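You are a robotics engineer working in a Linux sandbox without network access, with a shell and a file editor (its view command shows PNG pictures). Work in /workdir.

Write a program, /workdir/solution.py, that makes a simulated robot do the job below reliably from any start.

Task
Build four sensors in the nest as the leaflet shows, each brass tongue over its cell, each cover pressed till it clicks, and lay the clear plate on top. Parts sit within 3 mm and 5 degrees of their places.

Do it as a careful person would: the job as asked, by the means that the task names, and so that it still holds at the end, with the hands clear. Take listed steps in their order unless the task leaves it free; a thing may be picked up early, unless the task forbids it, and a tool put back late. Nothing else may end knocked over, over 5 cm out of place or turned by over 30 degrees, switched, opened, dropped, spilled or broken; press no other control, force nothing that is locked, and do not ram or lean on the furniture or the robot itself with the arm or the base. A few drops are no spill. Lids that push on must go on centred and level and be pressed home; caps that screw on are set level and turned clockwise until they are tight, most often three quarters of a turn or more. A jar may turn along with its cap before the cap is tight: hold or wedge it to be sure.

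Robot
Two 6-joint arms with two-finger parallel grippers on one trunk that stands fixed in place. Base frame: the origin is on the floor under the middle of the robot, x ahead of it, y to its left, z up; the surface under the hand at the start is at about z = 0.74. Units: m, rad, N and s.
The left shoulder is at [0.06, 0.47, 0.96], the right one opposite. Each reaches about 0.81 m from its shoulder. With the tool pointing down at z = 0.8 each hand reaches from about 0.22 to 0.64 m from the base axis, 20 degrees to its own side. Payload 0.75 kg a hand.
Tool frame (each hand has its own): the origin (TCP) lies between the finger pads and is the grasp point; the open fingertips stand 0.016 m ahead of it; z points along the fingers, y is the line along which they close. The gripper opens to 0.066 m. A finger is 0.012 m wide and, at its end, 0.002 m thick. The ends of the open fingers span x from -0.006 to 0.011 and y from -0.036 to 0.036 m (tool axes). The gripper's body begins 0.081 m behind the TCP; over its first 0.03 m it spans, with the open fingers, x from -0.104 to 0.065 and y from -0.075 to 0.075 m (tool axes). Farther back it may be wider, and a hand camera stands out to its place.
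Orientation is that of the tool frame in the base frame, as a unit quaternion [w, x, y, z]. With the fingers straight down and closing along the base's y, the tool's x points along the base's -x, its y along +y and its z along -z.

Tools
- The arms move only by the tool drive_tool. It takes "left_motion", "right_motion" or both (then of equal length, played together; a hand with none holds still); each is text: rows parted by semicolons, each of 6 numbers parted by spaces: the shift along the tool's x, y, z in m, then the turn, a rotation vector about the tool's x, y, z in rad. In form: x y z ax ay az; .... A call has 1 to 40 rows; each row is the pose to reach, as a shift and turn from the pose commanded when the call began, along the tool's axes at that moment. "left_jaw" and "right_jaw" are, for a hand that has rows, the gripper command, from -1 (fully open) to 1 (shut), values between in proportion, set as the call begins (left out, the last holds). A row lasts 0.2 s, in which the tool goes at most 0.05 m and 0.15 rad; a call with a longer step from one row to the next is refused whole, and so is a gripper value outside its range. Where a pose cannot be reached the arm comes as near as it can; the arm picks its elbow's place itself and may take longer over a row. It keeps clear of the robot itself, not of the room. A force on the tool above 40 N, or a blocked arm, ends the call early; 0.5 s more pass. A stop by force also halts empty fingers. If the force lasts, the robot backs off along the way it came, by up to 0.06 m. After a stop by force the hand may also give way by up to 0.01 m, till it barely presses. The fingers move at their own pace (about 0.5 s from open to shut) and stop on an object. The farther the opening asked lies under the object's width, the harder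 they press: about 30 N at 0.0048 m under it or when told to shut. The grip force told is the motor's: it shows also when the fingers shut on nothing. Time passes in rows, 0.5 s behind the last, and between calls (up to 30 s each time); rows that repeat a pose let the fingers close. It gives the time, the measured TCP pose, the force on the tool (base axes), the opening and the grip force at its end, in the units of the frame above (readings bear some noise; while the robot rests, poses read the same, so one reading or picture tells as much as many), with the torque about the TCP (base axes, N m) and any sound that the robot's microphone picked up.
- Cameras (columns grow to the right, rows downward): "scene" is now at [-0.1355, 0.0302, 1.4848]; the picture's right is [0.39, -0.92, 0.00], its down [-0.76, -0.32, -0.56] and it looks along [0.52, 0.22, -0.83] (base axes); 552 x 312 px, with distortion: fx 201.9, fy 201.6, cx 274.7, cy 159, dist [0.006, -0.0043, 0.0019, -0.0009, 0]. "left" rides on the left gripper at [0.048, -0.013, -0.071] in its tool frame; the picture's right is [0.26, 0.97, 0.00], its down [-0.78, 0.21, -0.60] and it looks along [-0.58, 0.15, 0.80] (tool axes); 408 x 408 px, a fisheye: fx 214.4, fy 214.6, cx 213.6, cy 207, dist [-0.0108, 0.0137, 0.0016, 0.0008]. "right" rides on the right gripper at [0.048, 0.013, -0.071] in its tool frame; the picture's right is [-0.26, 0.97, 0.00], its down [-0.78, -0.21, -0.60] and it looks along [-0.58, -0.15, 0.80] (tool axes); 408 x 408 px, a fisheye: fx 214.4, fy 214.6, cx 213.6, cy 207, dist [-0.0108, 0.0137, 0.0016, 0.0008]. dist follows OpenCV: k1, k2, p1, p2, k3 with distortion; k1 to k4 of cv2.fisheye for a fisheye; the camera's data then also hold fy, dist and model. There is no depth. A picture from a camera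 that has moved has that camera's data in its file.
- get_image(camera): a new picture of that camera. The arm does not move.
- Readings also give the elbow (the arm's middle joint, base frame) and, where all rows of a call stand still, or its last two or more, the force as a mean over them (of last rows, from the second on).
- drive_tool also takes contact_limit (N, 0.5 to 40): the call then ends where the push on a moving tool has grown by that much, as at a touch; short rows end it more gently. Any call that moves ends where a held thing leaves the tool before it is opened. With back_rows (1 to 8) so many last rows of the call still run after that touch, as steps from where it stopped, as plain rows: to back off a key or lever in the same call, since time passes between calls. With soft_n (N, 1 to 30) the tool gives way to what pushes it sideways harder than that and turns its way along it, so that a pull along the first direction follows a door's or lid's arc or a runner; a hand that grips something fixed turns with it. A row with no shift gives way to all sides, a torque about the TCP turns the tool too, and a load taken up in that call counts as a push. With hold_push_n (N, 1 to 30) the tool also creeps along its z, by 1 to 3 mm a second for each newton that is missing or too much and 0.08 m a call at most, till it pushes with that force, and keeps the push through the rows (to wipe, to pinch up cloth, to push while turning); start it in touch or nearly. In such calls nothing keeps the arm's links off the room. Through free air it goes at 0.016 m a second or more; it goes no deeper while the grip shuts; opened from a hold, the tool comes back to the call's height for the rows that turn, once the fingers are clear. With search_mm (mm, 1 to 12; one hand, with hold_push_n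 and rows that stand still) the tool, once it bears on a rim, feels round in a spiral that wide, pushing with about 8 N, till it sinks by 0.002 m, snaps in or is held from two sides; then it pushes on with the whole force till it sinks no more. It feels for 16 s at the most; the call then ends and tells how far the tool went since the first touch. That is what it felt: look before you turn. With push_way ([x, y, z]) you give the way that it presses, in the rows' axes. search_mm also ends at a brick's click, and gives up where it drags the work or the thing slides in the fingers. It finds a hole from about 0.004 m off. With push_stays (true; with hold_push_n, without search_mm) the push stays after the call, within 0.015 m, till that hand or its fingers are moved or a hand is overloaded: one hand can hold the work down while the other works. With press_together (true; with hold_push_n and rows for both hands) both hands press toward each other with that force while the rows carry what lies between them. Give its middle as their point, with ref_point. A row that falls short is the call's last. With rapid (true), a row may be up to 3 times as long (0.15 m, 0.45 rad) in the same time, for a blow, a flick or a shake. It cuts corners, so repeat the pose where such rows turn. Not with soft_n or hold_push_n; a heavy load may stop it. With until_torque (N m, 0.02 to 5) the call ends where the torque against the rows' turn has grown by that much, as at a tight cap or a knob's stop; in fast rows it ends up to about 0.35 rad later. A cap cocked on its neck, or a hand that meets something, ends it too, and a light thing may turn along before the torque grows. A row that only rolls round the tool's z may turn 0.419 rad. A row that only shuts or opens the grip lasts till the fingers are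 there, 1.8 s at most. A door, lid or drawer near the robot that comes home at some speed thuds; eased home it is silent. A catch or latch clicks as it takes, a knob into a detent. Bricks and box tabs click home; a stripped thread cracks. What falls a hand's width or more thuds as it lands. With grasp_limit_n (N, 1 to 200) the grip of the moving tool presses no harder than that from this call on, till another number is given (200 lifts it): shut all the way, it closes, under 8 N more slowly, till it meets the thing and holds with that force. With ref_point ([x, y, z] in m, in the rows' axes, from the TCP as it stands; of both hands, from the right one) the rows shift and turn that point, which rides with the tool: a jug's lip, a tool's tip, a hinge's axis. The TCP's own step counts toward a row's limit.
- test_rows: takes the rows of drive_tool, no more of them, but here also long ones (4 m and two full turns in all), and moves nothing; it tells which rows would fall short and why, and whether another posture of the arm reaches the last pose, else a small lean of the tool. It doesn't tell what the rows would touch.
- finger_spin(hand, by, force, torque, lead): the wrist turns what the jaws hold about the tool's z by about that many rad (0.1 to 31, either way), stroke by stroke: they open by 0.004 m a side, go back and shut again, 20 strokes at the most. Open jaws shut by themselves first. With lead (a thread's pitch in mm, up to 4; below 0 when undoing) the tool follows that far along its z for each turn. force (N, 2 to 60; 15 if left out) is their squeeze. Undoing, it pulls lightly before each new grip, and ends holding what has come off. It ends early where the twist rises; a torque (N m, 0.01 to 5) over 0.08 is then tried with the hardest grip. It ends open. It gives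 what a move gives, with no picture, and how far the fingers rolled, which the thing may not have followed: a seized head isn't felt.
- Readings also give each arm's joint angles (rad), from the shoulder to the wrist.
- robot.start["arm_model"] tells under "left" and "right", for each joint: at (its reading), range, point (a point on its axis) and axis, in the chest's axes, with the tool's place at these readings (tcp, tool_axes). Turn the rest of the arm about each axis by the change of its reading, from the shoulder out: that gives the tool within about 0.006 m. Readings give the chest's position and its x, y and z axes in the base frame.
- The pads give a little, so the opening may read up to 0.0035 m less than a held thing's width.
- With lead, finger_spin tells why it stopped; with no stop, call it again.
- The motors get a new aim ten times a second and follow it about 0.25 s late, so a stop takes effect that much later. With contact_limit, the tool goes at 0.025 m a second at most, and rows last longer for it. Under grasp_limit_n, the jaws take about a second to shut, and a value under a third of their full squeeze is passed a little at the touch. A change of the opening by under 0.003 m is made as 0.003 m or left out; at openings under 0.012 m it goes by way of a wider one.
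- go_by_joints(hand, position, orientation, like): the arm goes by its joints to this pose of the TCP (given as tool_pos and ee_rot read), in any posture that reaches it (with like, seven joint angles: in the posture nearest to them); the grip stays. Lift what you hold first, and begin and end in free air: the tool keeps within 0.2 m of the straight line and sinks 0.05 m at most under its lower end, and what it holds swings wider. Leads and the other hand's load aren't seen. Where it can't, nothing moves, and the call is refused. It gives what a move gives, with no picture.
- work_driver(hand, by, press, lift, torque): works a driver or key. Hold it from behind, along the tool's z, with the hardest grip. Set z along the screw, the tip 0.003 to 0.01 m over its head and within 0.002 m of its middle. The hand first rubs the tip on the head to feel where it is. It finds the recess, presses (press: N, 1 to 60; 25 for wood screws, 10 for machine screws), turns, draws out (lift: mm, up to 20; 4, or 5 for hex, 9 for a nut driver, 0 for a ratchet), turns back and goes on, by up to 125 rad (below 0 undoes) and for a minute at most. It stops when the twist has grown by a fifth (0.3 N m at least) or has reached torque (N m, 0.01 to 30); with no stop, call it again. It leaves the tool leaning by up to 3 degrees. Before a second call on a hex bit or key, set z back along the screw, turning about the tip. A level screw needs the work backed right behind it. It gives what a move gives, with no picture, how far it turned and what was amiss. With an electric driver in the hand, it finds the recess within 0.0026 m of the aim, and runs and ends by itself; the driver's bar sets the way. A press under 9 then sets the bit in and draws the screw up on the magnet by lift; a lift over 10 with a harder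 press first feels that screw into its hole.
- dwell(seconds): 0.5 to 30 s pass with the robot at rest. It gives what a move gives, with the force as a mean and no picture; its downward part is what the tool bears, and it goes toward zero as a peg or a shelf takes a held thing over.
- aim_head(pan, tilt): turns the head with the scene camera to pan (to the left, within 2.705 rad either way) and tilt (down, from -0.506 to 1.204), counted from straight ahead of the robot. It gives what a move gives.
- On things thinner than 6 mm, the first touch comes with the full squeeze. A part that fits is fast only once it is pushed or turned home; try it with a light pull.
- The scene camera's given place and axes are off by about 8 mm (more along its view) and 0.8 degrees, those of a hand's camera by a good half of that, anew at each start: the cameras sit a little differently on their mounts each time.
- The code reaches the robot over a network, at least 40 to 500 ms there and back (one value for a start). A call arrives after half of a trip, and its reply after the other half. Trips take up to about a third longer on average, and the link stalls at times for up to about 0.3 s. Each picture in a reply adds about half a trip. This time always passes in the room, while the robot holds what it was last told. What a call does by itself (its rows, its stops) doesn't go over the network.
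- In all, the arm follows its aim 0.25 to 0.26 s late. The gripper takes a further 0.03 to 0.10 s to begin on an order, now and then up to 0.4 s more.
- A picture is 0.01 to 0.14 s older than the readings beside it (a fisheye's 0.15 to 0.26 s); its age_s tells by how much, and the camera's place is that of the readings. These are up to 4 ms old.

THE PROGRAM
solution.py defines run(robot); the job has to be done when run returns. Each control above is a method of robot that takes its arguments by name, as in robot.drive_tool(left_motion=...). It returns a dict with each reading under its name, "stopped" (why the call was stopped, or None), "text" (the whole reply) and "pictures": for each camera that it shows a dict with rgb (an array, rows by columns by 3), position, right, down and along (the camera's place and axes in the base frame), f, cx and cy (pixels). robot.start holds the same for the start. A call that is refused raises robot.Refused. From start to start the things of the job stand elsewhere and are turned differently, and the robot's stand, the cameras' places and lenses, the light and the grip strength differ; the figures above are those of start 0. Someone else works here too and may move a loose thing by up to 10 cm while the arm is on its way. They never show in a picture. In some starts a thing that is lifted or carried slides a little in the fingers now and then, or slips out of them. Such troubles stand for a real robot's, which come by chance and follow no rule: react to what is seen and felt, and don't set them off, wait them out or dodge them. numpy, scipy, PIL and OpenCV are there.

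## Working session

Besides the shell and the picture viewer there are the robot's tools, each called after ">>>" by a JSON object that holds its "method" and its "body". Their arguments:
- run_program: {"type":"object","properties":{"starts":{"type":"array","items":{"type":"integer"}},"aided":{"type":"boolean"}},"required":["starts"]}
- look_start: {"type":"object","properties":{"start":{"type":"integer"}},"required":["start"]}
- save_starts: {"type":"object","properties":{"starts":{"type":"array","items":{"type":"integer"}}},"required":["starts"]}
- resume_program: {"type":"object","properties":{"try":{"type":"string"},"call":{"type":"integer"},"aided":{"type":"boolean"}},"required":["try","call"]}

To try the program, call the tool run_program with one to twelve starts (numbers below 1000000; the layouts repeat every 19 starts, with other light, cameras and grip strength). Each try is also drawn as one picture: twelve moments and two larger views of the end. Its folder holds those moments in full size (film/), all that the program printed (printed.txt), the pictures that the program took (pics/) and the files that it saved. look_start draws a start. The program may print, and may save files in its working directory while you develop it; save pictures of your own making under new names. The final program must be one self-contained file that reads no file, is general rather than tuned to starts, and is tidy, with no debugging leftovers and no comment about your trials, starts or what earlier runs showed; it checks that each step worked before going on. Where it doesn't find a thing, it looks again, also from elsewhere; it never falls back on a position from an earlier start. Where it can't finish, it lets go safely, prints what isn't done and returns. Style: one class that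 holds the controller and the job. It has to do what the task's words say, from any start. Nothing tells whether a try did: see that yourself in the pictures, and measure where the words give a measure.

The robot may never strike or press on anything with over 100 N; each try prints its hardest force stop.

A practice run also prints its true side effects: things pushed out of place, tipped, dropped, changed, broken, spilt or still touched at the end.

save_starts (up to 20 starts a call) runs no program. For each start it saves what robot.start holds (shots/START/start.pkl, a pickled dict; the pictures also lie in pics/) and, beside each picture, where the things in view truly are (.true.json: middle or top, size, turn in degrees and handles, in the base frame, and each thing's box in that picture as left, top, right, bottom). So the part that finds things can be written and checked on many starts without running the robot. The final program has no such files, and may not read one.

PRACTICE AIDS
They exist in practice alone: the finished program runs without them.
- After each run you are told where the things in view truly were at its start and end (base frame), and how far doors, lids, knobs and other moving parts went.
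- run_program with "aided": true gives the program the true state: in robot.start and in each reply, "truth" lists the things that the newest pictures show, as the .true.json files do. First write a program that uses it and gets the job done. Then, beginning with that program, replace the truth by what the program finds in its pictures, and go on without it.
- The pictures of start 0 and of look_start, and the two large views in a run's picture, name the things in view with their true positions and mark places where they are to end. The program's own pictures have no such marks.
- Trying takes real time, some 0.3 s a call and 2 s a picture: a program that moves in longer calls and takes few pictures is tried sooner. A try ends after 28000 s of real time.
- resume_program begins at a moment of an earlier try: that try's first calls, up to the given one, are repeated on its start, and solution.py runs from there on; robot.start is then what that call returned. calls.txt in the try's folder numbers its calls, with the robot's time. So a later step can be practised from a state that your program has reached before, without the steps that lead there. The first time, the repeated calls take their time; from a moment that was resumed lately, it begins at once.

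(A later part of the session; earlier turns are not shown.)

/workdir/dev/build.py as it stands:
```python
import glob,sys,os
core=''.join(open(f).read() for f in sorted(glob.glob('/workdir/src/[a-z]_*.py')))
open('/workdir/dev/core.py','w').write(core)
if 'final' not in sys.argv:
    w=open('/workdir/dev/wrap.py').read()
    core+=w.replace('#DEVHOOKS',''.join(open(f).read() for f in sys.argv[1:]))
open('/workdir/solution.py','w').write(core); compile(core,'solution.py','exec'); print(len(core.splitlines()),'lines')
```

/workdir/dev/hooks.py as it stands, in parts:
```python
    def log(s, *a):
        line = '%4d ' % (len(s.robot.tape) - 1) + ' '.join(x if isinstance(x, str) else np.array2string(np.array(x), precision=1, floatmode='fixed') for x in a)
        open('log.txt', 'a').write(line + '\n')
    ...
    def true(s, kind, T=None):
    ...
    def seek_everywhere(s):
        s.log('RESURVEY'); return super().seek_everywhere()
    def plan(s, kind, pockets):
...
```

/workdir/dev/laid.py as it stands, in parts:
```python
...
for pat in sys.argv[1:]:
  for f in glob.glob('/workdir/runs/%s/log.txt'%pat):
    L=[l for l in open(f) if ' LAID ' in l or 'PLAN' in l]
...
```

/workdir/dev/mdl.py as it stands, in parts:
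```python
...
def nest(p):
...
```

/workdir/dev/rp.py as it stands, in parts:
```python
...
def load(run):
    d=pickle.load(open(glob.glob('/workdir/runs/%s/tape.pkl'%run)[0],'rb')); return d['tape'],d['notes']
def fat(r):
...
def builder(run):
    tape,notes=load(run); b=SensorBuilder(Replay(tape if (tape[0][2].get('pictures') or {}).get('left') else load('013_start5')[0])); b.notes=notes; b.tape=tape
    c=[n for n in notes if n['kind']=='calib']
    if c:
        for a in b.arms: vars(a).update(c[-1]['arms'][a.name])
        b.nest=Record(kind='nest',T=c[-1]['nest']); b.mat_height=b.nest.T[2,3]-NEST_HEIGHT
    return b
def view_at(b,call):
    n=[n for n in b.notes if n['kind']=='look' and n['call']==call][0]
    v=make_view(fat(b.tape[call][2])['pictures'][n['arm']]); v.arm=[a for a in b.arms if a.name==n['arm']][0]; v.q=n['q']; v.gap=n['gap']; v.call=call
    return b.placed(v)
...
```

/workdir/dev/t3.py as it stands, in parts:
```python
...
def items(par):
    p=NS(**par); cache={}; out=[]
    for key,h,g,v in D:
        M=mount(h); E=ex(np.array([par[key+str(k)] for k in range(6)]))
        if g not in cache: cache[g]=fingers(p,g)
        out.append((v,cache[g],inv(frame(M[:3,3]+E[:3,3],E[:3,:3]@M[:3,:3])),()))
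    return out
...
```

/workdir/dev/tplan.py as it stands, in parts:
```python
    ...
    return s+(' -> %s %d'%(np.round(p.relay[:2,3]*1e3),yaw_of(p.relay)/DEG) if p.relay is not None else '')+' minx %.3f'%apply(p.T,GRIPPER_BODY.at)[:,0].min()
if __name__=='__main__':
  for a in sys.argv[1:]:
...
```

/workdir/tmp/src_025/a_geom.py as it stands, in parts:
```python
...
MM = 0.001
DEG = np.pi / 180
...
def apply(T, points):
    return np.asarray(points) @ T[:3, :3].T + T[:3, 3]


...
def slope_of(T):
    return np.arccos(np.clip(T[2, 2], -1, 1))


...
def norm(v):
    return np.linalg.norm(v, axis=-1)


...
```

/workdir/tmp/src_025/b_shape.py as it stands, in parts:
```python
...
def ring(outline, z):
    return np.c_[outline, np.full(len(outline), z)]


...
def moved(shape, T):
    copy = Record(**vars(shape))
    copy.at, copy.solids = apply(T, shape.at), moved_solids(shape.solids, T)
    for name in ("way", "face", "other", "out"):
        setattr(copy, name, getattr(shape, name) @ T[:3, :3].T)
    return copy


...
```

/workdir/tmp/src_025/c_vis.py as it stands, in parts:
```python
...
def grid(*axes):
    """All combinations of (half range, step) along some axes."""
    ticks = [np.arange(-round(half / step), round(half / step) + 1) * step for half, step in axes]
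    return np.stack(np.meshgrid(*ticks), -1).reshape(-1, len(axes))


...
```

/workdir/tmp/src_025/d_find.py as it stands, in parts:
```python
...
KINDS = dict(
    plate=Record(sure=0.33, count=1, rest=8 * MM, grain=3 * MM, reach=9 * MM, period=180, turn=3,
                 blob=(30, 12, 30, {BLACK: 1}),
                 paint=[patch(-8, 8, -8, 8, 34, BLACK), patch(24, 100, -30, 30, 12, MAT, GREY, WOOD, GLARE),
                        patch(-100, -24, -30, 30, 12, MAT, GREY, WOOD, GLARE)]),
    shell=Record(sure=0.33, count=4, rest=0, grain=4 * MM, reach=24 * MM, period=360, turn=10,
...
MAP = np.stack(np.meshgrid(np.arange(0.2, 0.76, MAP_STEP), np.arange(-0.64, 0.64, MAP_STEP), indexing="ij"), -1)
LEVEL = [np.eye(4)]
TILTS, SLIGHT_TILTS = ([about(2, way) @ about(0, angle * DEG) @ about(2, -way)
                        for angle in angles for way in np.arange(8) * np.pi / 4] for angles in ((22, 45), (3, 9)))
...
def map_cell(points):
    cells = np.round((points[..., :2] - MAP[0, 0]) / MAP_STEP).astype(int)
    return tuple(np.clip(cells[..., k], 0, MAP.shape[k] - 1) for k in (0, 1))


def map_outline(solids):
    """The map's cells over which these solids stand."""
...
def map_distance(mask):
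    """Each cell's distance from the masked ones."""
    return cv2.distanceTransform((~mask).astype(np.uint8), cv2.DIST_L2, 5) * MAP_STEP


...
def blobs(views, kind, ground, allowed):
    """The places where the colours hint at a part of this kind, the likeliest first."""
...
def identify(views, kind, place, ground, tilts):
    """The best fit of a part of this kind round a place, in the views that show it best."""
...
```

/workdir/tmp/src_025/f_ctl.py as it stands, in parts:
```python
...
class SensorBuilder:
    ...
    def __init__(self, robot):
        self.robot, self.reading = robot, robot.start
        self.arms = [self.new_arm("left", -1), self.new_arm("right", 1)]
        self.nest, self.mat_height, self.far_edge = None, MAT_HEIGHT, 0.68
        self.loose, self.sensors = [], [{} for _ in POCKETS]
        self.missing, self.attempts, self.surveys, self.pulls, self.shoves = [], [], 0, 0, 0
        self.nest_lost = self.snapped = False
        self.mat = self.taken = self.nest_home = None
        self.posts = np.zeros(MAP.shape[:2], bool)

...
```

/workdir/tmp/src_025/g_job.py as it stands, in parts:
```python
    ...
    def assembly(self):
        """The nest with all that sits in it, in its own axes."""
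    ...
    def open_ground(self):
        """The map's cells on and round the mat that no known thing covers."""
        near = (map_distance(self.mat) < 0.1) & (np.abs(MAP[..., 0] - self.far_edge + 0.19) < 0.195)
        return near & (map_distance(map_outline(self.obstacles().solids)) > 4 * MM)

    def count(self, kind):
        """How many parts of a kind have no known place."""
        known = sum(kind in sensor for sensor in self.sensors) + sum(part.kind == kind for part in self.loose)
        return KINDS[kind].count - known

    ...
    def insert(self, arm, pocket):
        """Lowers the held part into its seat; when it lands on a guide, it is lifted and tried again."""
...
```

View /workdir/tmp/m.png

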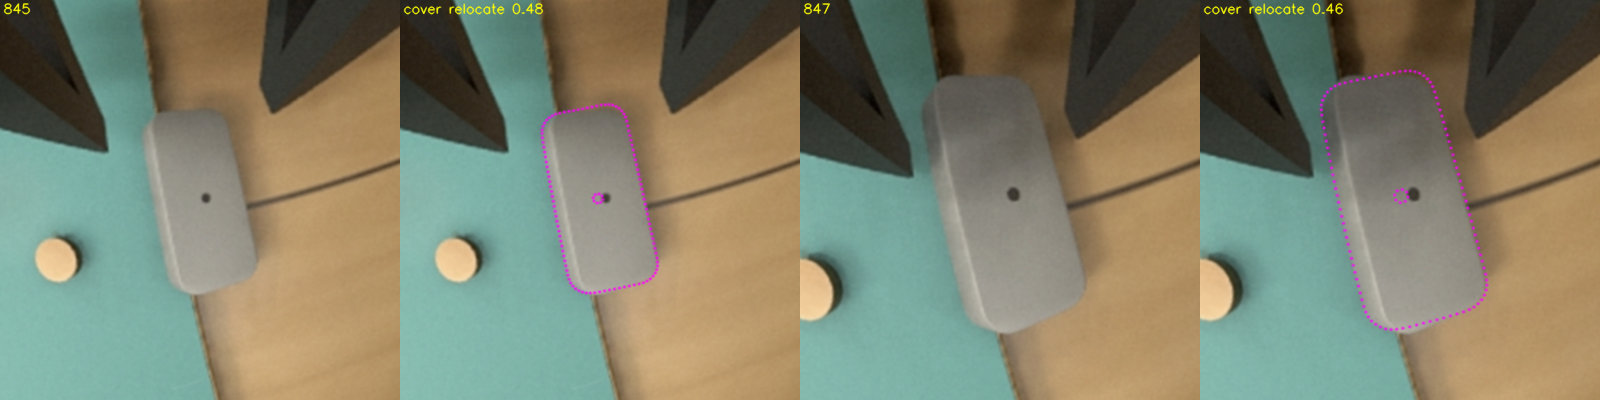

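```bash
cd /workdir; grep -nE "PLAN cover|relocate cover|MISHAP|FOUND cover|SEEK" runs/025_start46/log.txt | cut -c1-150 | awk -F: '$2+0<845' | tail -32; echo; awk '$1>=374 && $1<=376 || $1>=570 && $1<=586 || $1>=885 && $1<=935' runs/025_start50/log.txt | grep -v TEXT | cut -c1-150 | head -50
```

```text
11:  53 FOUND cover [ 535.9 -340.9  749.2] yaw 69 slope 0
12:  53 FOUND cover [ 628.1 -328.5  749.6] yaw 90 slope 0
13:  53 FOUND cover [ 633.9 -186.8  750.7] yaw 86 slope 0
14:  53 FOUND cover [ 495.2 -420.2  746.0] yaw 3 slope 27
37: 100 MISHAP dropped gaps [ 0.0 65.4]
47: 124 MISHAP dropped gaps [ 0.0 65.4]
57: 149 MISHAP dropped gaps [ 0.0 65.4]
67: 173 MISHAP dropped gaps [ 0.0 65.4]
77: 198 MISHAP dropped gaps [ 0.0 65.4]
91: 228 MISHAP dropped gaps [66.0 32.7]
100: 252 MISHAP dropped gaps [66.0  0.0]
110: 278 MISHAP dropped gaps [ 0.0 65.7]
148: 348 MISHAP the shell needs another grip gaps [43.8 65.7]
172: 410 FOUND cover [ 632.6 -185.3  749.1] yaw 87 slope 0
173: 410 FOUND cover [ 629.2 -329.2  748.8] yaw 90 slope 0
174: 410 FOUND cover [ 536.2 -340.7  749.3] yaw 69 slope 0
175: 410 FOUND cover [ 494.0 -420.4  747.5] yaw 3 slope 5
252: 534 PLAN cover 0 right    lean 40 cost 8.9 [ 629.2 -329.2  748.8] slope 0
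253: 538 relocate cover 0.74 [-3.6 -2.6  2.1  3.0 -7.0 -5.9]
254: 540 relocate cover 0.70 [ 0.2  0.1  0.6 -1.6  0.3 -0.3]
415: 804 PLAN cover 3 right    lean -4 cost 0.2 [ 536.2 -340.7  749.3] slope 0
416: 807 relocate cover 0.67 [ 1.2  1.8  1.1 10.8 -3.3  1.1]
417: 809 relocate cover 0.66 [ 0.1  0.0  0.6 -0.9  1.9 -0.6]
437: 841 PLAN cover 1 right    lean -14 cost 0.5 [ 494.0 -420.4  747.5] slope 5

 374 FOUND plate [568.7 325.7 754.9] yaw 90 slope 0
 374 FOUND cover [ 520.2 -133.9  746.4] yaw 127 slope 1
 374 FOUND cover [ 588.7 -259.6  746.6] yaw 90 slope 0
 374 FOUND cover [ 517.1 -260.1  747.0] yaw 90 slope 0
 374 FOUND module [ 334.2 -235.4  749.5] yaw -93 slope 0
 374 FOUND module [372.9 -91.5 749.3] yaw 128 slope 0
 374 FOUND module [ 314.9 -328.4  750.5] yaw -147 slope 0
 374 FOUND module [305.5   9.1 747.6] yaw 43 slope 0
 374 FOUND cell [ 441.0 -238.4  758.1] yaw 0 slope 0
 374 FOUND cell [ 440.3 -180.1  758.0] yaw 0 slope 0
 374 FOUND cell [ 442.1 -297.1  756.9] yaw 1 slope 0
 374 FOUND cell [ 439.8 -122.3  757.6] yaw 0 slope 0
 572 nest 0.49 1139 [-0.0 -0.5 -0.6  4.0  2.3 -2.5]
 572 LAID module 0 views 2 score 0.64 excess 0.46 [  0.9  -0.8   0.3   8.1 -15.1  -8.2] TRUE z 0.3..8.3 tilt 0
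 572 PLAN cover 0 left relay rough  lean -39 cost 16.9 [321.0  68.8 766.6] slope 53
 575 MISHAP a cover is not where it was gaps [58.9 66.0]
 585 FOUND cover [384.8 152.4 751.7] yaw 92 slope 19
 585 PLAN cover 0 right    lean -9 cost 0.5 [ 517.1 -260.1  747.0] slope 0
 887 nest 0.49 1265 [-0.3 -1.2 -0.1  0.6 -0.1  0.9]
 887 LAID module 3 views 2 score 0.48 excess 0.69 [ -0.7   0.2   0.9 -23.4 -29.6   5.2] TRUE z 0.3..8.3 tilt 0
 887 PLAN cover 1 left    lean -9 cost 0.8 [384.8 152.4 751.7] slope 19
 890 relocate cover 0.43 [  1.9   1.1   0.2 -13.0   8.1 -42.6]
 892 relocate cover 0.49 [ 0.5 -0.5 -0.9 46.7 -6.5 35.8]
 893 home n=1 [ 0.1 -0.2  1.4 -0.4 -0.8  3.2]
 897 home n=4 [ 0.7 -0.5 -0.5  0.1 -0.4  1.7]
 901 MISHAP the grip on a cover missed gaps [65.8 65.8]
 910 FOUND cover [387.6 149.3 774.0] yaw 90 slope 0
 910 PLAN cover 3 left    lean -9 cost 0.5 [387.6 149.3 774.0] slope 0
 912 relocate cover 0.46 [ -3.2  -0.7   1.9 -26.6 -53.1  -4.9]
 914 relocate cover 0.44 [ -0.4   0.3  -1.2   0.0 -71.4   1.7]
 915 home n=1 [0.1 0.4 3.1 0.1 0.2 3.0]
 919 home n=4 [-1.1  1.4 -0.9 -1.1  1.7 -1.0]
 923 MISHAP the grip on a cover missed gaps [65.5 65.8]
 932 FOUND cover [421.0 116.2 756.6] yaw 90 slope 4
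 932 PLAN cover 2 right    lean -24 cost 0.9 [ 588.7 -259.6  746.6] slope 0
```

```bash
cd /workdir; cat dev/tseek.py; cat src/e_plan.py; sed -n 60,170p src/b_shape.py; grep -c SEEK runs/*/log.txt | grep -v ":0" | tr '\n' ' '; du -sh runs; df -h /workdir | tail -1
```

```text
"""python3 dev/tseek.py RUN:CALL:KIND ... : identify candidates on the views of the seek that ended at CALL"""
import sys; sys.path.insert(0,'/workdir/dev')
from rp import *
import core
ims=[]
EDGE=[about(2,w)@about(0,np.pi/2)@about(2,-w) for w in np.arange(16)*np.pi/8]
for a in sys.argv[1:]:
    run,c,kind=a.split(':'); c=int(c); b=state(run,c)
    V=[view_at(b,n['call']) for n in b.notes if n['kind']=='look' and c-9<=n['call']<=c]
    tr=[t for t in truth_at(b,c) if t.kind==kind and 3<t.tilt<177]
    for t in tr:
        p=t.T[:3,3]+UP*.0025; b.loose=[q for q in b.loose if norm(q.T[:3,3]-p)>.012]
        P=blobs(V,kind,b.mat_height,b.open_ground()); place=min(P,key=lambda q:norm(q-p))
        print(a,'truth',p,t.tilt,'blob miss %.0f of %d'%(norm((place-p)[:2])*1e3,len(P)),len(V))
        for name,tilts in (('level',LEVEL),('tilts',TILTS),('edge',EDGE)):
            f=identify(V,kind,place,b.mat_height,tilts); print('   ',name,'%.2f'%f.score,apply(f.T,UP*.0025),'slope %d'%(slope_of(f.T)/DEG))
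        for v in V[-4:]: ims.append(overlay(v,[(SHAPES[kind],f.T)] if 0 else [],4,(p,25),text=run[4:],gain=1.2))
show(ims,8)

# ---------------------------------------------------------------- grips, seats and clearances

WIDEST, OPEN_WIDE, OPEN_NARROW = 66 * MM, 10 * MM, 5 * MM
OPEN_GRIPPER = joined([GRIPPER_BODY, finger_shape(WIDEST)])
PARKED = dict(left=pose((0.33, 0.52, 0.95)) @ DOWN, right=pose((0.33, -0.52, 0.95)) @ DOWN)
MAT_THICKNESS, POST_RADIUS = 11 * MM, 11.5 * MM
TRUNK_FRONT, TRUNK_TOP = 0.162, 0.86
BODY_CORNERS = np.vstack([solid.corners - (0, 0, back) for solid in GRIPPER_BODY.solids for back in (0, 0.04)])

# Where each part sits (a shell in its pocket, the plate on the nest, the rest in the shell), how far
# over that place it meets its guides, how much play these leave, and its weight.
SEATS = dict(shell=Record(T=np.eye(4), entry=5 * MM, play=1.5 * MM, weight=0.3),
             cell=Record(T=pose((CELL_X * MM, 0, FLOOR * MM)), entry=3 * MM, play=1.0 * MM, weight=0.0),
             module=Record(T=pose((MODULE_X * MM, 0, FLOOR * MM)), entry=3 * MM, play=1.0 * MM, weight=0.0),
             cover=Record(T=pose((0, 0, 9.3 * MM)), entry=3 * MM, play=1.0 * MM, weight=0.1),
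             plate=Record(T=pose((0, 0, 20.5 * MM)), entry=21.5 * MM, play=1.5 * MM, weight=2.5))
COVER_HOME = pose((0, 0, 8 * MM))
ENDS = {kind: np.array([[-x, 0, 0], [x, 0, 0], [0, -y, 0], [0, y, 0]]) * MM
        for kind, (x, y) in dict(shell=(36, 17), cell=(12, 12), module=(11, 10), cover=(36, 17), plate=(103, 20)).items()}


def misplacement(kind, seat, T):
    """How far the ends and sides of a part lie from their places, along the axes of its guides."""
    miss = apply(inverse(seat) @ T, ENDS[kind]) - ENDS[kind]
    if kind == "cell":
        miss[:, :2] = apply(inverse(seat @ about(2, np.pi / 4)), T[:3, 3])[:2]
    return miss


def make_grips(width, turns, height, steepest=45, rough=False):
    """Tool poses in a part's axes: the pads' lowest point at this height, the tool leaning about the closing line."""
    grips = []
    for turn in turns:
        for lean in np.arange(-steepest, steepest + 1, 5) * DEG:
            corner = TIP + (4.8 * MM * np.clip(lean / 0.4, -1, 1), 0, 0)
            z = (height - min(2.5 * abs(lean), 1.3)) * MM + (4.8 * MM - abs(corner[0] - TIP[0])) * abs(np.sin(lean))
            T = flat(0, 0, z, turn * DEG) @ about(1, -lean) @ DOWN @ pose(-corner)
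            cost = 3 * rough + ((lean + 0.15) / 0.5) ** 2 + (max(lean - 0.35, 0) / 0.15) ** 2
            grips.append(Record(T=T, held=T, width=width * MM, rough=rough, cost=cost))
    return grips


def shifted(grip, x, y, cost):
    T = pose((x * MM, y * MM, 0)) @ grip.T
    return Record(T=T, held=T, width=grip.width, rough=grip.rough, cost=grip.cost + cost)


def beside_stem(grips, level):
    """These grips, shifted to either side until the fingers clear the shell's stem, which lies lower by level."""
    edges = np.vstack([np.linspace((x0, 0, 15.75), (x1, 0, -44), 80) for x0, x1 in ((-1.7, -23.3), (7.9, 19.8))]) * MM
    beside = []
    for grip in grips:
        x, _, z = (apply(grip.T, edges) / MM + level * UP).T
        for side in (-1, 1):
            shift = 3.5 + max((half - side * x[z < top]).max(initial=0) for half, top in ((8.9, 8), (6.75, 18.5)))
            if shift < 25:
                beside.append(shifted(grip, side * shift, 0, (shift / 25) ** 4))
    return beside


def askew(grips):
    """These grips at a slant to the long sides of a part, which turns square as the fingers shut."""
    slanted = []
    for grip, slant in product(grips, np.array([-32, -20, 20, 32]) * DEG):
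        middle = apply(grip.T, TIP)
        if abs(middle[0]) + grip.width / 2 * np.tan(abs(slant)) < 32 * MM:
            slanted.append(Record(T=pose(middle) @ about(2, slant) @ pose(-middle) @ grip.T, held=grip.T, rough=True,
                                  width=grip.width + 26 * MM * abs(slant), cost=grip.cost + 2.5 + 5 * slant ** 2))
    return slanted


GRIPS = dict(
    shell=beside_stem(make_grips(34, (0, 180), 3.4), 0),
    cell=make_grips(24.5, range(0, 360, 90), 2.0) + make_grips(24.5, np.arange(0, 360, 30)[np.arange(12) % 3 > 0], 2.0, rough=True),
    module=(make_grips(23, (0, 180), 2.0) + make_grips(34.7, (48.5, 131.5, 228.5, 311.5), 2.0, rough=True)
            + [shifted(grip, 0, y, 1) for grip in make_grips(26.5, (90, 270), 2.0, 10, rough=True) for y in (-10.5, 10.5)]),
    cover=beside_stem(make_grips(34, (0, 180), 4.5), LEDGE),
    plate=make_grips(30, range(0, 360, 15), 17, 55),
    pin=make_grips(8, range(0, 360, 15), 24))
GRIPS["shell"] += askew(GRIPS["shell"])
GRIPS["cover"] += askew([shifted(grip, x, 0, abs(x) / 30) for grip in make_grips(34, (0, 180), 3.5) for x in (-21, 0, 21)])


def approach_axes(T):
    """Axes for coming down on a grip: the second is its closing line, the third as near upright as can be."""
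    level = unit(np.cross(T[:3, 1], UP))
    return np.c_[level, T[:3, 1], np.cross(level, T[:3, 1])]


def backed_off(T, distance):
    return pose(approach_axes(T)[:, 2] * distance) @ T


def pressing_poses(arm, point):
    """Tool poses, with their costs, that put the shut fingers' end on a point and lean only in the arm's plane."""
    outward = np.arctan2(*(point - arm.shoulder)[1::-1])
    for lean in np.arange(0, 0.9, 0.05):
        for turn in (0, np.pi / 2, -np.pi / 2):
            corner = TIP + (4.8 * MM * min(lean / 0.1, 1) * np.cos(turn), 0, 0)
            yield flat(*point, outward) @ about(1, -lean) @ DOWN @ about(2, turn) @ pose(-corner), lean ** 2 + 0.2 * abs(turn)


def shoves(kind, T):
    """Pushes on a part's sides: the point pushed, the way out from it, the finger's way and where the part ends."""
    half = SHAPES[kind].solids[0].corners.max(0) * (1, 1, 0)
    gyration = (0.6 * norm(half)) ** 2
    for side, aside, slant, length in product(range(4), (-0.65, 0, 0.65), (-0.5, 0, 0.5), (0.022, 0.04)):
        facing, after = about(2, side * np.pi / 2), T
        point, way = apply(facing, (1, aside, 0)) * half, -length * (levelled(T) @ facing @ about(2, slant))[:3, 0]
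        for _ in range(10):
            step = way @ after[:3, :3] * (0.1, 0.1, 0)
            slide = (gyration * step + point * (point @ step)) / (gyration + point @ point)
            after = after @ pose(slide, np.cross(point, slide) / gyration)
        yield Record(point=apply(T, point), out=(levelled(T) @ facing)[:3, 0], way=way, after=after)


def look_alikes(kind, T):
    """The poses in which a part looks the same."""
    turns = dict(cell=range(0, 360, 15), cover=(0, 180), plate=(0, 180)).get(kind, (0,))
    return [T @ about(2, turn * DEG) for turn in turns]


def strain(arm, T):
    """The cost of working at these tool poses: high when rolled or near the arm's limits or the trunk."""
    within = reachable(arm, T, 2 * MM) & reachable(arm, pose(UP * 0.02) @ T, 1 * MM)
    q = joints_for(arm, T)
    cost = (np.maximum(stretch(arm, T) - 0.57, 0) / 0.022) ** 2 + (T[..., 2, 1] / 0.35) ** 2
    cost += (q[..., 3] / 1.3) ** 6 + (np.maximum(0.6 - q[..., 4], 0) / 0.15) ** 2 + (q[..., 5] / 3) ** 6
    corners = T[..., :3, :3] @ BODY_CORNERS.T + T[..., :3, 3:]
    off_trunk = (corners[..., 0, :] - TRUNK_FRONT + np.maximum(corners[..., 2, :] - TRUNK_TOP, 0)).min(-1)
    return np.where(within & (off_trunk > 0), cost + (np.maximum(0.035 - off_trunk, 0) / 0.008) ** 2, np.inf)


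def assorted(ranked, count):
    """So many of a ranked list: the first ones, and ever fewer of the later ones."""
    ranks = np.geomspace(count / 2, max(len(ranked), count) + count / 2 - 1, count) - count / 2
    return [ranked[k] for k in np.unique(np.maximum(np.round(ranks).astype(int), np.arange(count))) if k < len(ranked)]


def drawn_in(arm, T):
    """The pose, drawn toward the shoulder as far as the arm's reach demands."""
    inward = unit((arm.shoulder - T[:3, 3] + HAND * T[:3, 2]) * (1, 1, 0))
    for distance in np.arange(0, 0.2, 1 * MM):
        if reachable(arm, pose(inward * distance) @ T):
            return pose(inward * distance) @ T
    return T


def depth_gap(points, solids, most):
    """The least distance of the points from the solids, negative inside them, up to a bound."""
    for solid in solids:
        low, high = solid.corners.min(0) - most, solid.corners.max(0) + most
        near = points[((points > low) & (points < high)).all(1)]
        most = (near @ solid.planes[:, :3].T + solid.planes[:, 3]).max(1).min(initial=most)
    return most


def distance_between(mover, T, fixed, most=0.012):
    points, solids = apply(T, mover.at), moved_solids(mover.solids, T)
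    low, high = points.min(0) - most, points.max(0) + most
    near = [s for s in fixed.solids if (s.corners.max(0) > low).all() and (s.corners.min(0) < high).all()]
    inside = fixed.at[((fixed.at > low) & (fixed.at < high)).all(1)]
    return min(depth_gap(points, near, most), depth_gap(inside, solids, most))


def keeps_clear(T, gap, obstacles):
    """Whether the open gripper keeps clear of the obstacles at this pose and just above it."""
    return all(distance_between(finger_shape(round(gap, 3)), S, obstacles) > 0.5 * MM
               and distance_between(GRIPPER_BODY, S, obstacles) > 7 * MM for S in (T, backed_off(T, 5 * MM)))


@lru_cache
def shell_placings(pocket):
    """The tool poses, in the nest's axes, that can set a shell in a pocket beside the other three, and their costs."""
    full = joined([SHAPES["nest"]] + [moved(SHAPES["shell"], other) for other in POCKETS])
    placings = [(raised(POCKETS[pocket], 3 * MM) @ grip.T, grip) for grip in GRIPS["shell"] if not grip.rough]
    placings = [(T, grip.cost) for T, grip in placings if keeps_clear(T, grip.width + OPEN_NARROW, full)]
    return tuple(map(np.array, zip(*placings)))


def hardship(arms, nests, doubt):
    """For each pose of the nest, known to within a doubt, the cost of working in its least handy pocket."""
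    nests = np.array([[pose((doubt, 0, 0)) @ T @ about(2, way * doubt * 10) for way in (-1, 1)] for T in nests])
    costs = [np.min([strain(arm, nests[:, :, None] @ tools) + extra for arm in arms], (0, 3))
             for tools, extra in map(shell_placings, range(len(POCKETS)))]
    return np.minimum(np.max(costs, (0, 2)), 100)


def droop(arm, q):
    """How far each joint sags under its load, and by how much more it trails through friction."""
    lever = -jacobian(arm, q, (0, 0, -0.11))[2]
    sag = lever * (0, 0.043, 0.033, 0.2, 0.023, 0)
    if arm.held is not None:
        sag = sag - jacobian(arm, q, TIP)[2] * SEATS[arm.held.kind].weight / STIFFNESS
    return sag, np.array([0.0045, 0.0015, 0.006, 0.001, 0.0, 0.003]) + np.abs(lever) * (0, 0.022, 0, 0, 0, 0)


STIFFNESS = np.array([43, 265, 227, 15, 37, 15])


def within_reach(q):
    return np.clip(q, JOINT_LOW + (0, 0, 0.13, 0, 0, -0.05), JOINT_HIGH + 0.05)


def slide_spread(held, deviations):
    """The covariance of a held part's pose, from deviations along and about the tool's axes at the fingertips."""
    X = pose(-TIP) @ held
    A = np.kron(np.eye(2), X[:3, :3].T)
    A[:3, 3:] = X[:3, :3].T @ np.cross(np.eye(3), X[:3, 3]).T
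    return A @ np.diag(np.square(deviations)) @ A.T

    corners, up = apply(T, ring(outline, z + 0.1) * MM), np.tile(T[:3, 2], (len(outline), 1))
    shape = edge_points(corners, np.roll(corners, -1, 0), up, up, rim, rim, tint, 2.0)
    shape.out = np.cross(shape.way, T[:3, 2])
    return shape


def joined(shapes):
    return Record(solids=sum((s.solids for s in shapes), []),
                  **{name: np.concatenate([getattr(s, name) for s in shapes]) for name in FIELDS})


def moved_solids(solids, T):
    back = inverse(T)
    return [Record(planes=s.planes @ back, corners=apply(T, s.corners)) for s in solids]


def moved(shape, T):
    copy = Record(**vars(shape))
    copy.at, copy.solids = apply(T, shape.at), moved_solids(shape.solids, T)
    for name in ("way", "face", "other", "out"):
        setattr(copy, name, getattr(shape, name) @ T[:3, :3].T)
    return copy


def brackets(half_x, half_y, thick, leg, z0, z1, T, rim):
    """Four L-shaped walls round the corners of a pocket."""
    walls = []
    for a, b in oblong(-1, 1, -1, 1):
        for along_x, along_y in ((leg, 0), (0, leg)):
            xs = sorted((a * (half_x - along_x), a * (half_x + thick)))
            ys = sorted((b * (half_y - along_y), b * (half_y + thick)))
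            walls.append(prism(oblong(*xs, *ys), z0, z1, T, rim=rim))
    return walls


NEST_HEIGHT = 14 * MM
PIN_X, PIN_HEIGHT = 103 * MM, 42 * MM
POCKETS = [flat(x * 47.5 * MM, y * 33.4 * MM, 0, (1 - y) * np.pi / 2) for x, y in ((-1, 1), (1, 1), (-1, -1), (1, -1))]
ARROW = np.array([[3.9, 24.5], [3.9, 36.2], [9.3, 36.2], [0, 48.4], [-9.3, 36.2], [-3.9, 36.2], [-3.9, 24.5]])
ARROW_MIDDLE = np.array([0, 35.9 * MM, 0])
LEDGE, FLOOR, CELL_X, MODULE_X = 7.0, 9.7, -17.7, 15.15


def nest_shape():
    slab = prism(oblong(-119.7, 119.7, -84.3, 84.3), -14, 0, crease=1.0, spacing=3.0)
    slab.rim, slab.crease = (weight * (slab.at[:, 2] > -0.1 * MM) for weight in (slab.rim, slab.crease))
    pieces = [slab] + [prism(circle(3.9, side * PIN_X / MM, 12), 0, 40.5, rim=0.5) for side in (-1, 1)]
    for pocket in POCKETS:
        pieces += [mark(ARROW, 0, pocket, tint=RED)] + brackets(37.7, 18.55, 2.4, 14, 0, 5, pocket, 0.5)
    return joined(pieces)


def shell_shape():
    pieces = [prism(oblong(-36.35, 36.35, -17.05, 17.05, 7.8), 0, LEDGE, crease=0.3),
              prism(oblong(-33.6, 33.6, -14.8, 14.8, 5.3), LEDGE, FLOOR, rim=0.3),
              mark(circle(7.15, CELL_X), FLOOR, tint=SHINY), prism(oblong(-8.9, 8.9, 17, 21.4), 1, 6.7, rim=0.3)]
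    pieces += [prism(oblong(13.1, 15.1, -3.1, 3.1), FLOOR, FLOOR + 3, flat(CELL_X * MM, 0, 0, angle * DEG), rim=0.5)
               for angle in (45, 135, 225, 315)]
    pieces += brackets(12.15, 11.05, 1.7, 5.7, FLOOR, FLOOR + 3, pose((MODULE_X * MM, 0, 0)), 0.5)
    stem = pose((0, 18.6 * MM, 6 * MM)) @ about(0, 0.347 - np.pi / 2)
    pieces += [prism(circle(radius, sides=12), z0, z1, stem, rim=rim, crease=0)
               for radius, z0, z1, rim in ((6.75, 2, 22.7, 0.7), (6.35, 22.7, 30, 0.3), (3.5, 30, 40.7, 0.7))]
    return joined(pieces)


def cell_shape():
    disc = prism(circle(12.15), 0, 5, crease=1.0)
    disc.rim *= np.where(disc.at[:, 2] > 0.1 * MM, 1.0, 0.3)
    return joined([disc])


def module_shape():
    return joined([prism(oblong(-13.25, 13.25, -11.7, 11.7), 3.5, 5.1, crease=0), prism(oblong(-11, 11, -10, 10), 0, 3.5, rim=0.1),
                   prism(oblong(-0.8, 9.1, -7, 7), 5.1, 7.65), prism(oblong(-28.1, -8, -3.05, 3.05), 5.4, 6, crease=0, tint=GOLD)])


def cover_shape():
    return joined([prism(oblong(-36.55, 36.55, -17.2, 17.2, 7.7), 0, 12, crease=0.7), mark(circle(1.9, sides=8), 12, tint=DARK)])


def plate_shape():
    sheet = prism(oblong(-114, 114, -39.9, 39.9), 0, 12, crease=1.0, spacing=4.0)
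    holes = [mark(circle(5.1, side * PIN_X / MM, 12), 12, rim=1.0) for side in (-1, 1)]
    return joined([sheet, prism(circle(14.7), 12, 34.7, rim=2.0, crease=0.15)] + holes)


TIP = np.array([3.1 * MM, 0, 16 * MM])


@lru_cache(64)
def finger_shape(gap):
    """Both fingers, in tool axes."""
    pieces = []
    for side in (1, -1):
        half = gap / MM / 2
        rings = [np.array([[x1, side * (half + outer), z], [x0, side * (half + outer), z],
                           [x0, side * (half + inner), z], [x1, side * (half + inner), z]])[::side]
                 for x0, x1, inner, outer, z in ((-23.3, 19.8, 5.7, 28.1, -44), (-1.7, 7.9, 0.15, 1.9, 15.75))]
        finger = loft(rings, crease=0, tint=DARK, spacing=1.5)
        finger.rim *= finger.at[:, 2] > -40 * MM
        root = prism(oblong(-27, 27, *sorted((side * (half + 3.5), side * (half + 31.5)))), -81, -45, rim=0, spacing=5)
        pieces += [finger, root]
    return joined(pieces)


SHAPES = dict(nest=nest_shape(), shell=shell_shape(), cell=cell_shape(), module=module_shape(),
              cover=cover_shape(), plate=plate_shape())
GRIPPER_BODY = joined([prism(oblong(*across), *along, spacing=5) for across, along in (
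    ((-38, 42, -68, 68), (-115, -78)), ((38, 64, -26, 26), (-88, -63)), ((-106, -38, -44, 44), (-137, -96)))])
BODY_IN_VIEW = prism(oblong(-200, -60, -150, 150), -50, -42, spacing=100)

runs/017_start0/log.txt:1 runs/017_start1/log.txt:2 runs/017_start2/log.txt:1 runs/017_start3/log.txt:2 runs/017_start4/log.txt:1 runs/018_start10/log.txt:1 runs/018_start3/log.txt:2 runs/018_start4/log.txt:2 runs/018_start6/log.txt:1 runs/022_start15/log.txt:1 runs/022_start18/log.txt:1 runs/022_start3/log.txt:1 runs/022_start8/log.txt:1 runs/023_start22/log.txt:1 runs/023_start23/log.txt:2 runs/023_start25/log.txt:1 runs/023_start26/log.txt:2 runs/024_start38/log.txt:8 runs/024_start39/log.txt:4 runs/024_start40/log.txt:5 runs/024_start43/log.txt:5 runs/024_start47/log.txt:6 runs/024_start49/log.txt:4 runs/024_start52/log.txt:5 runs/024_start55/log.txt:4 4.9G	runs
/dev/vda        252G  6.3G   75G   8% /
```

```bash
cd /workdir; python3 dev/build.py dev/hooks.py >/dev/null; cat > dev/seekdata.py <<'E'
"""collects all candidate fits of all seek events -> tmp/seek_<part>.pkl"""
import sys,re,os; sys.path.insert(0,'/workdir/dev')
os.environ['OMP_NUM_THREADS']='1'
from rp import *
cv2.setNumThreads(1)
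def events(run):
    L=[l.split() for l in open('/workdir/runs/%s/log.txt'%run).read().replace('[',' ').replace(']',' ').splitlines()]
    out=[]
    for k,l in enumerate(L):
        if l[1]=='SEEK' and k+1<len(L) and L[k+1][1]!='RESURVEY':
            found=[]
            for m in L[k+1:]:
                if m[1] in('SEEK','RESURVEY','PLAN','LAID','relocate'): break
                if m[1]=='FOUND': found.append(np.array(m[3:6],float)/1e3)
            out.append(Record(run=run,call=int(l[0]),end=int(m[0]),kind=l[2],point=np.array(l[3:6],float)/1e3,found=found))
    return out
def setup(b,states,e):
    cs=[c for c in states if c>e.call]
    if not cs: return None
    c=min(cs); vars(b).update(pickle.loads(states[c]))
    if not hasattr(b,'posts'): b.posts=np.zeros(MAP.shape[:2],bool)
    b.loose=[p for p in b.loose if all(norm(p.T[:3,3]-f)>.001 for f in e.found)]
    calls=[n['call'] for n in b.notes if n['kind']=='look' and e.call<n['call']<=min(c,e.end)][:4]
    return [view_at(b,k) for k in calls]
if __name__=='__main__':
  runs=sorted(os.path.basename(r) for r in glob.glob('/workdir/runs/02[2-5]_*'))[int(sys.argv[1])::2]; D=[]
  for run in runs:
    E=events(run)
    if not E: continue
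    b=builder(run); states=pickle.load(open('/workdir/runs/%s/tape.pkl'%run,'rb'))['states']
    for e in E:
        V=setup(b,states,e)
        if not V or not b.count(e.kind): continue
        kind=e.kind; traits=KINDS[kind]; t0=time.time(); C=[]
        for place in blobs(V,kind,b.mat_height,b.open_ground()):
            for nm,tl in (('GL',LEVEL),('GT',TILTS)): C.append((nm,identify(V,kind,place,b.mat_height,tl)))
        t1=time.time(); point=np.r_[e.point[:2],b.mat_height]; ground=b.nest.T[2,3]+8*MM-traits.rest
        near=map_distance(map_outline(moved(b.assembly(),b.nest.T).solids))<.02
        places=ring(point[:2]+grid(*[(.05,1.8*traits.reach)]*2),ground+traits.blob[0]*MM)
        places=sorted(places[near[map_cell(places)]],key=lambda p:norm(p-point))
        for nm,tl in (('NL',LEVEL),('NT',TILTS)):
            for place in places[:None if tl is LEVEL else 12]: C.append((nm,identify(V,kind,place,ground,tl)))
        e.C=[(nm,f.score,f.T) for nm,f in C if f.score>0]; e.views=[v.call for v in V]
        e.truth=[t for c in e.views for t in b.tape[c][2].get('truth') or [] if kind in t['name']]
        e.state=pickle.dumps({k:v for k,v in vars(b).items() if k in('nest','sensors','loose','mat','mat_height','far_edge','posts')})
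        D.append(e); print(run,e.call,kind,len(e.C),'%.0f+%.0f s'%(t1-t0,time.time()-t1),flush=True)
    pickle.dump(D,open('/workdir/tmp/seek_%s.pkl'%sys.argv[1],'wb'))
E
(python3 dev/seekdata.py 0 > tmp/sd0.txt 2>&1 &) ; (python3 dev/seekdata.py 1 > tmp/sd1.txt 2>&1 &) ; sleep 240; tail -n 12 tmp/sd0.txt tmp/sd1.txt
```

```text
==> tmp/sd0.txt <==
024_start40 433 cell 28 3+0 s
024_start47 80 shell 6 8+0 s
024_start47 105 shell 14 16+0 s
024_start47 326 cover 9 4+0 s
024_start47 392 cell 55 3+3 s
024_start47 443 cell 28 2+0 s
024_start47 510 cell 28 2+0 s
024_start52 98 shell 2 3+0 s
024_start52 327 cell 68 2+4 s
024_start52 338 cell 53 2+3 s
024_start52 403 cell 28 2+0 s
024_start52 459 cell 61 2+3 s

==> tmp/sd1.txt <==
024_start43 120 shell 6 8+0 s
024_start43 339 cell 61 3+4 s
024_start43 389 cell 42 3+2 s
024_start43 442 cell 61 3+4 s
024_start49 94 shell 8 9+0 s
024_start49 352 cell 28 3+0 s
024_start49 439 cell 28 3+0 s
024_start49 494 module 2 1+0 s
024_start55 98 shell 14 9+7 s
024_start55 352 cell 42 3+1 s
024_start55 436 cell 83 3+6 s
024_start55 482 cell 61 3+3 s
```

```bash
cd /workdir; cat > dev/reloc_stats.py <<'E'
import sys,os; sys.path.insert(0,'/workdir/dev')
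from rp import *
R=[]
for run in sorted(os.path.basename(r) for r in glob.glob('/workdir/runs/02[2-5]_*')):
    tape,notes=load(run); B=[n for n in notes if n['kind']=='before']
    for n in B:
        f=[m for m in notes if m['kind']=='fit' and m.get('how')=='relocate' and m['view']==n['view']]
        tr=[t for t in tape[n['view']][2].get('truth') or [] if n['what'] in t['name']]
        mid=apply(n['T'],{'shell':(0,.0205,.012),'module':(-.0075,0,.004),'cell':(0,0,.0025),'cover':(0,0,.006),'plate':(0,0,.017)}[n['what']])
        t=min(tr,key=lambda t:norm((t['centre']-mid)[:2]),default=None)
        if t is not None and norm((t['centre']-mid)[:2])>.025: t=None
        R.append(Record(run=run,call=n['view'],kind=n['what'],T0=n['T'],T=f[0]['T'] if f else None,score=f[0]['score'] if f else 0,true=t))
pickle.dump(R,open('tmp/reloc.pkl','wb'))
for kind in KINDS:
    L=[r for r in R if r.kind==kind and r.true and r.T is not None]
    ok=[r for r in L if abs(slope_of(r.T)/DEG-min(r.true['tilt'],180-r.true['tilt']))<=8]
    print(kind,len(L),'score pct',np.percentile([r.score for r in ok],[1,10,50,90]),'tilted ok',[(r.true['tilt'],round(r.score,2)) for r in ok if 8<r.true['tilt']<170][::2])
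    for r in L:
        if r not in ok: print('   ',r.run,r.call,'true %d before %d after %d score %.2f'%(r.true['tilt'],slope_of(r.T0)/DEG,slope_of(r.T)/DEG,r.score))
print('lost:',[(r.run[2:],r.call,r.kind,r.true and r.true['tilt']) for r in R if r.T is None])
print('accepted without truth:',[(r.run[2:],r.call,r.kind,round(r.score,2)) for r in R if r.T is not None and not r.true and r.kind!='cover'])
E
python3 dev/reloc_stats.py; tail -n 1 tmp/sd0.txt tmp/sd1.txt
```

```text
plate 51 score pct [0.4504 0.486  0.581  0.6478] tilted ok []
shell 475 score pct [0.3886 0.4761 0.5294 0.5772] tilted ok [(23, np.float64(0.58)), (14, np.float64(0.48)), (25, np.float64(0.43)), (20, np.float64(0.57)), (18, np.float64(0.55)), (23, np.float64(0.5)), (15, np.float64(0.58)), (23, np.float64(0.55)), (17, np.float64(0.53)), (9, np.float64(0.51)), (14, np.float64(0.54)), (14, np.float64(0.58)), (26, np.float64(0.49)), (26, np.float64(0.47)), (9, np.float64(0.55)), (20, np.float64(0.57)), (18, np.float64(0.51)), (20, np.float64(0.5)), (54, np.float64(0.54)), (23, np.float64(0.49)), (17, np.float64(0.45)), (17, np.float64(0.49)), (17, np.float64(0.53)), (12, np.float64(0.54)), (19, np.float64(0.45)), (15, np.float64(0.6))]
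    025_start50 260 true 12 before 10 after 0 score 0.74
    025_start50 344 true 12 before 6 after 0 score 0.77
cover 138 score pct [0.5945 0.6353 0.7213 0.7841] tilted ok [(28, np.float64(0.72)), (27, np.float64(0.69))]
    025_start46 845 true 26 before 5 after 0 score 0.48
    025_start46 847 true 26 before 0 after 0 score 0.46
module 315 score pct [0.2772 0.36   0.5355 0.6399] tilted ok [(39, np.float64(0.63)), (35, np.float64(0.65)), (35, np.float64(0.54)), (35, np.float64(0.53)), (34, np.float64(0.54)), (31, np.float64(0.63)), (37, np.float64(0.6)), (35, np.float64(0.66)), (33, np.float64(0.6)), (38, np.float64(0.56)), (38, np.float64(0.49)), (37, np.float64(0.61)), (54, np.float64(0.5)), (37, np.float64(0.46)), (38, np.float64(0.59))]
    022_start16 542 true 0 before 31 after 27 score 0.20
    022_start16 544 true 0 before 27 after 25 score 0.17
cell 343 score pct [0.5456 0.6001 0.7658 0.855 ] tilted ok [(25, np.float64(0.58)), (25, np.float64(0.66)), (24, np.float64(0.66))]
    024_start38 616 true 90 before 8 after 0 score 0.30
    024_start40 445 true 25 before 0 after 0 score 0.36
    024_start47 495 true 151 before 32 after 0 score 0.71
    024_start47 499 true 151 before 0 after 8 score 0.75
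    024_start49 426 true 22 before 42 after 37 score 0.64
    024_start49 428 true 22 before 37 after 36 score 0.56
    024_start52 445 true 23 before 0 after 0 score 0.57
    024_start52 447 true 23 before 0 after 0 score 0.46
    024_start52 471 true 18 before 0 after 0 score 0.59
    024_start52 473 true 18 before 0 after 0 score 0.48
    024_start55 402 true 25 before 0 after 16 score 0.52
    024_start55 406 true 25 before 16 after 0 score 0.58
    024_start55 410 true 25 before 0 after 0 score 0.55
    025_start41 341 true 13 before 0 after 0 score 0.61
    025_start41 343 true 13 before 0 after 0 score 0.55
    025_start45 289 true 14 before 0 after 0 score 0.48
    025_start45 291 true 14 before 0 after 0 score 0.57
lost: [('2_start15', 244, 'cover', None), ('2_start18', 462, 'cover', None), ('2_start3', 459, 'module', 37), ('2_start8', 775, 'cover', None), ('3_start23', 252, 'module', None), ('3_start25', 434, 'cell', None), ('3_start26', 489, 'module', None), ('3_start26', 526, 'module', 0), ('4_start38', 58, 'shell', None), ('4_start38', 428, 'cell', 90), ('4_start38', 471, 'cell', None), ('4_start38', 484, 'cell', 90), ('4_start38', 603, 'cell', None), ('4_start38', 619, 'cell', 90), ('4_start40', 421, 'cell', 25), ('4_start40', 433, 'cell', 25), ('4_start47', 80, 'shell', None), ('4_start52', 338, 'cell', 26), ('5_start41', 81, 'shell', None), ('5_start45', 275, 'cell', 14), ('5_start46', 960, 'cover', 90), ('5_start46', 1001, 'cover', None), ('5_start46', 1040, 'cover', None), ('5_start46', 1080, 'cover', 90), ('5_start48', 59, 'shell', None), ('5_start50', 293, 'shell', None), ('5_start50', 575, 'cover', None), ('5_start51', 86, 'shell', None)]
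accepted without truth: [('4_start38', 56, 'shell', np.float64(0.55))]
==> tmp/sd0.txt <==
024_start52 459 cell 61 2+3 s

==> tmp/sd1.txt <==
024_start55 482 cell 61 3+3 s
```

```bash
cd /workdir; ps aux | grep seekdata | head; tail -n 3 tmp/sd0.txt tmp/sd1.txt; wc -l tmp/sd?.txt; free -m
```

```text
agent     8005  0.0  0.0   4320  2652 ?        S    21:29   0:00 grep seekdata
==> tmp/sd0.txt <==
024_start52 338 cell 53 2+3 s
024_start52 403 cell 28 2+0 s
024_start52 459 cell 61 2+3 s

==> tmp/sd1.txt <==
024_start55 352 cell 42 3+1 s
024_start55 436 cell 83 3+6 s
024_start55 482 cell 61 3+3 s
  27 tmp/sd0.txt
  23 tmp/sd1.txt
  50 total
               total        used        free      shared  buff/cache   available
Mem:            3984         413        1598          13        2213        3571
Swap:              0           0           0
```

```bash
cd /workdir; sed -i "s#'/workdir/runs/02\[2-5\]_\*'#'/workdir/runs/%s_*'%sys.argv[2]#; s#seek_%s.pkl'%sys.argv\[1\]#seek_%s%s.pkl'%(sys.argv[1],sys.argv[2])#" dev/seekdata.py; ls -la tmp/seek_*; python3 dev/seekdata.py 0 025 > tmp/sd0.txt 2>&1 & python3 dev/seekdata.py 1 025 > tmp/sd1.txt 2>&1; wait; tail -n 3 tmp/sd0.txt tmp/sd1.txt; wc -l tmp/sd?.txt
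```

```text
-rw-r--r-- 1 agent agent 9972173 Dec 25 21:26 tmp/seek_0.pkl
-rw-r--r-- 1 agent agent 8492380 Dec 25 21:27 tmp/seek_1.pkl
==> tmp/sd0.txt <==

==> tmp/sd1.txt <==
0 tmp/sd0.txt
0 tmp/sd1.txt
0 total
```

```bash
cd /workdir; python3 - <<'E'
s=open('dev/seekdata.py').read()
s=s.replace("    out=[]\n    for k,l in enumerate(L):\n","""    out=[]
    if run.startswith('025'):
        for k,l in enumerate(L):
            if l[1]=='PLAN': kind,pt=l[2],l[-5:-2]
            if l[1]=='DROP': kind,pt=l[2],l[3:6]
            if l[1]=='MISHAP' and ('dropped' in l or 'where' in l or 'missed' in l): L[k]=[l[0],'SEEK',kind,*pt]
    for k,l in enumerate(L):
""")
open('dev/seekdata.py','w').write(s)
E
python3 dev/seekdata.py 0 025 > tmp/sd0.txt 2>&1 & python3 dev/seekdata.py 1 025 > tmp/sd1.txt 2>&1; wait; tail -n 3 tmp/sd0.txt tmp/sd1.txt; wc -l tmp/sd?.txt
```

```text
Still running in the background as job /tmp/bash_jobs.1000/07f989e8f187 (pid 8043).
```

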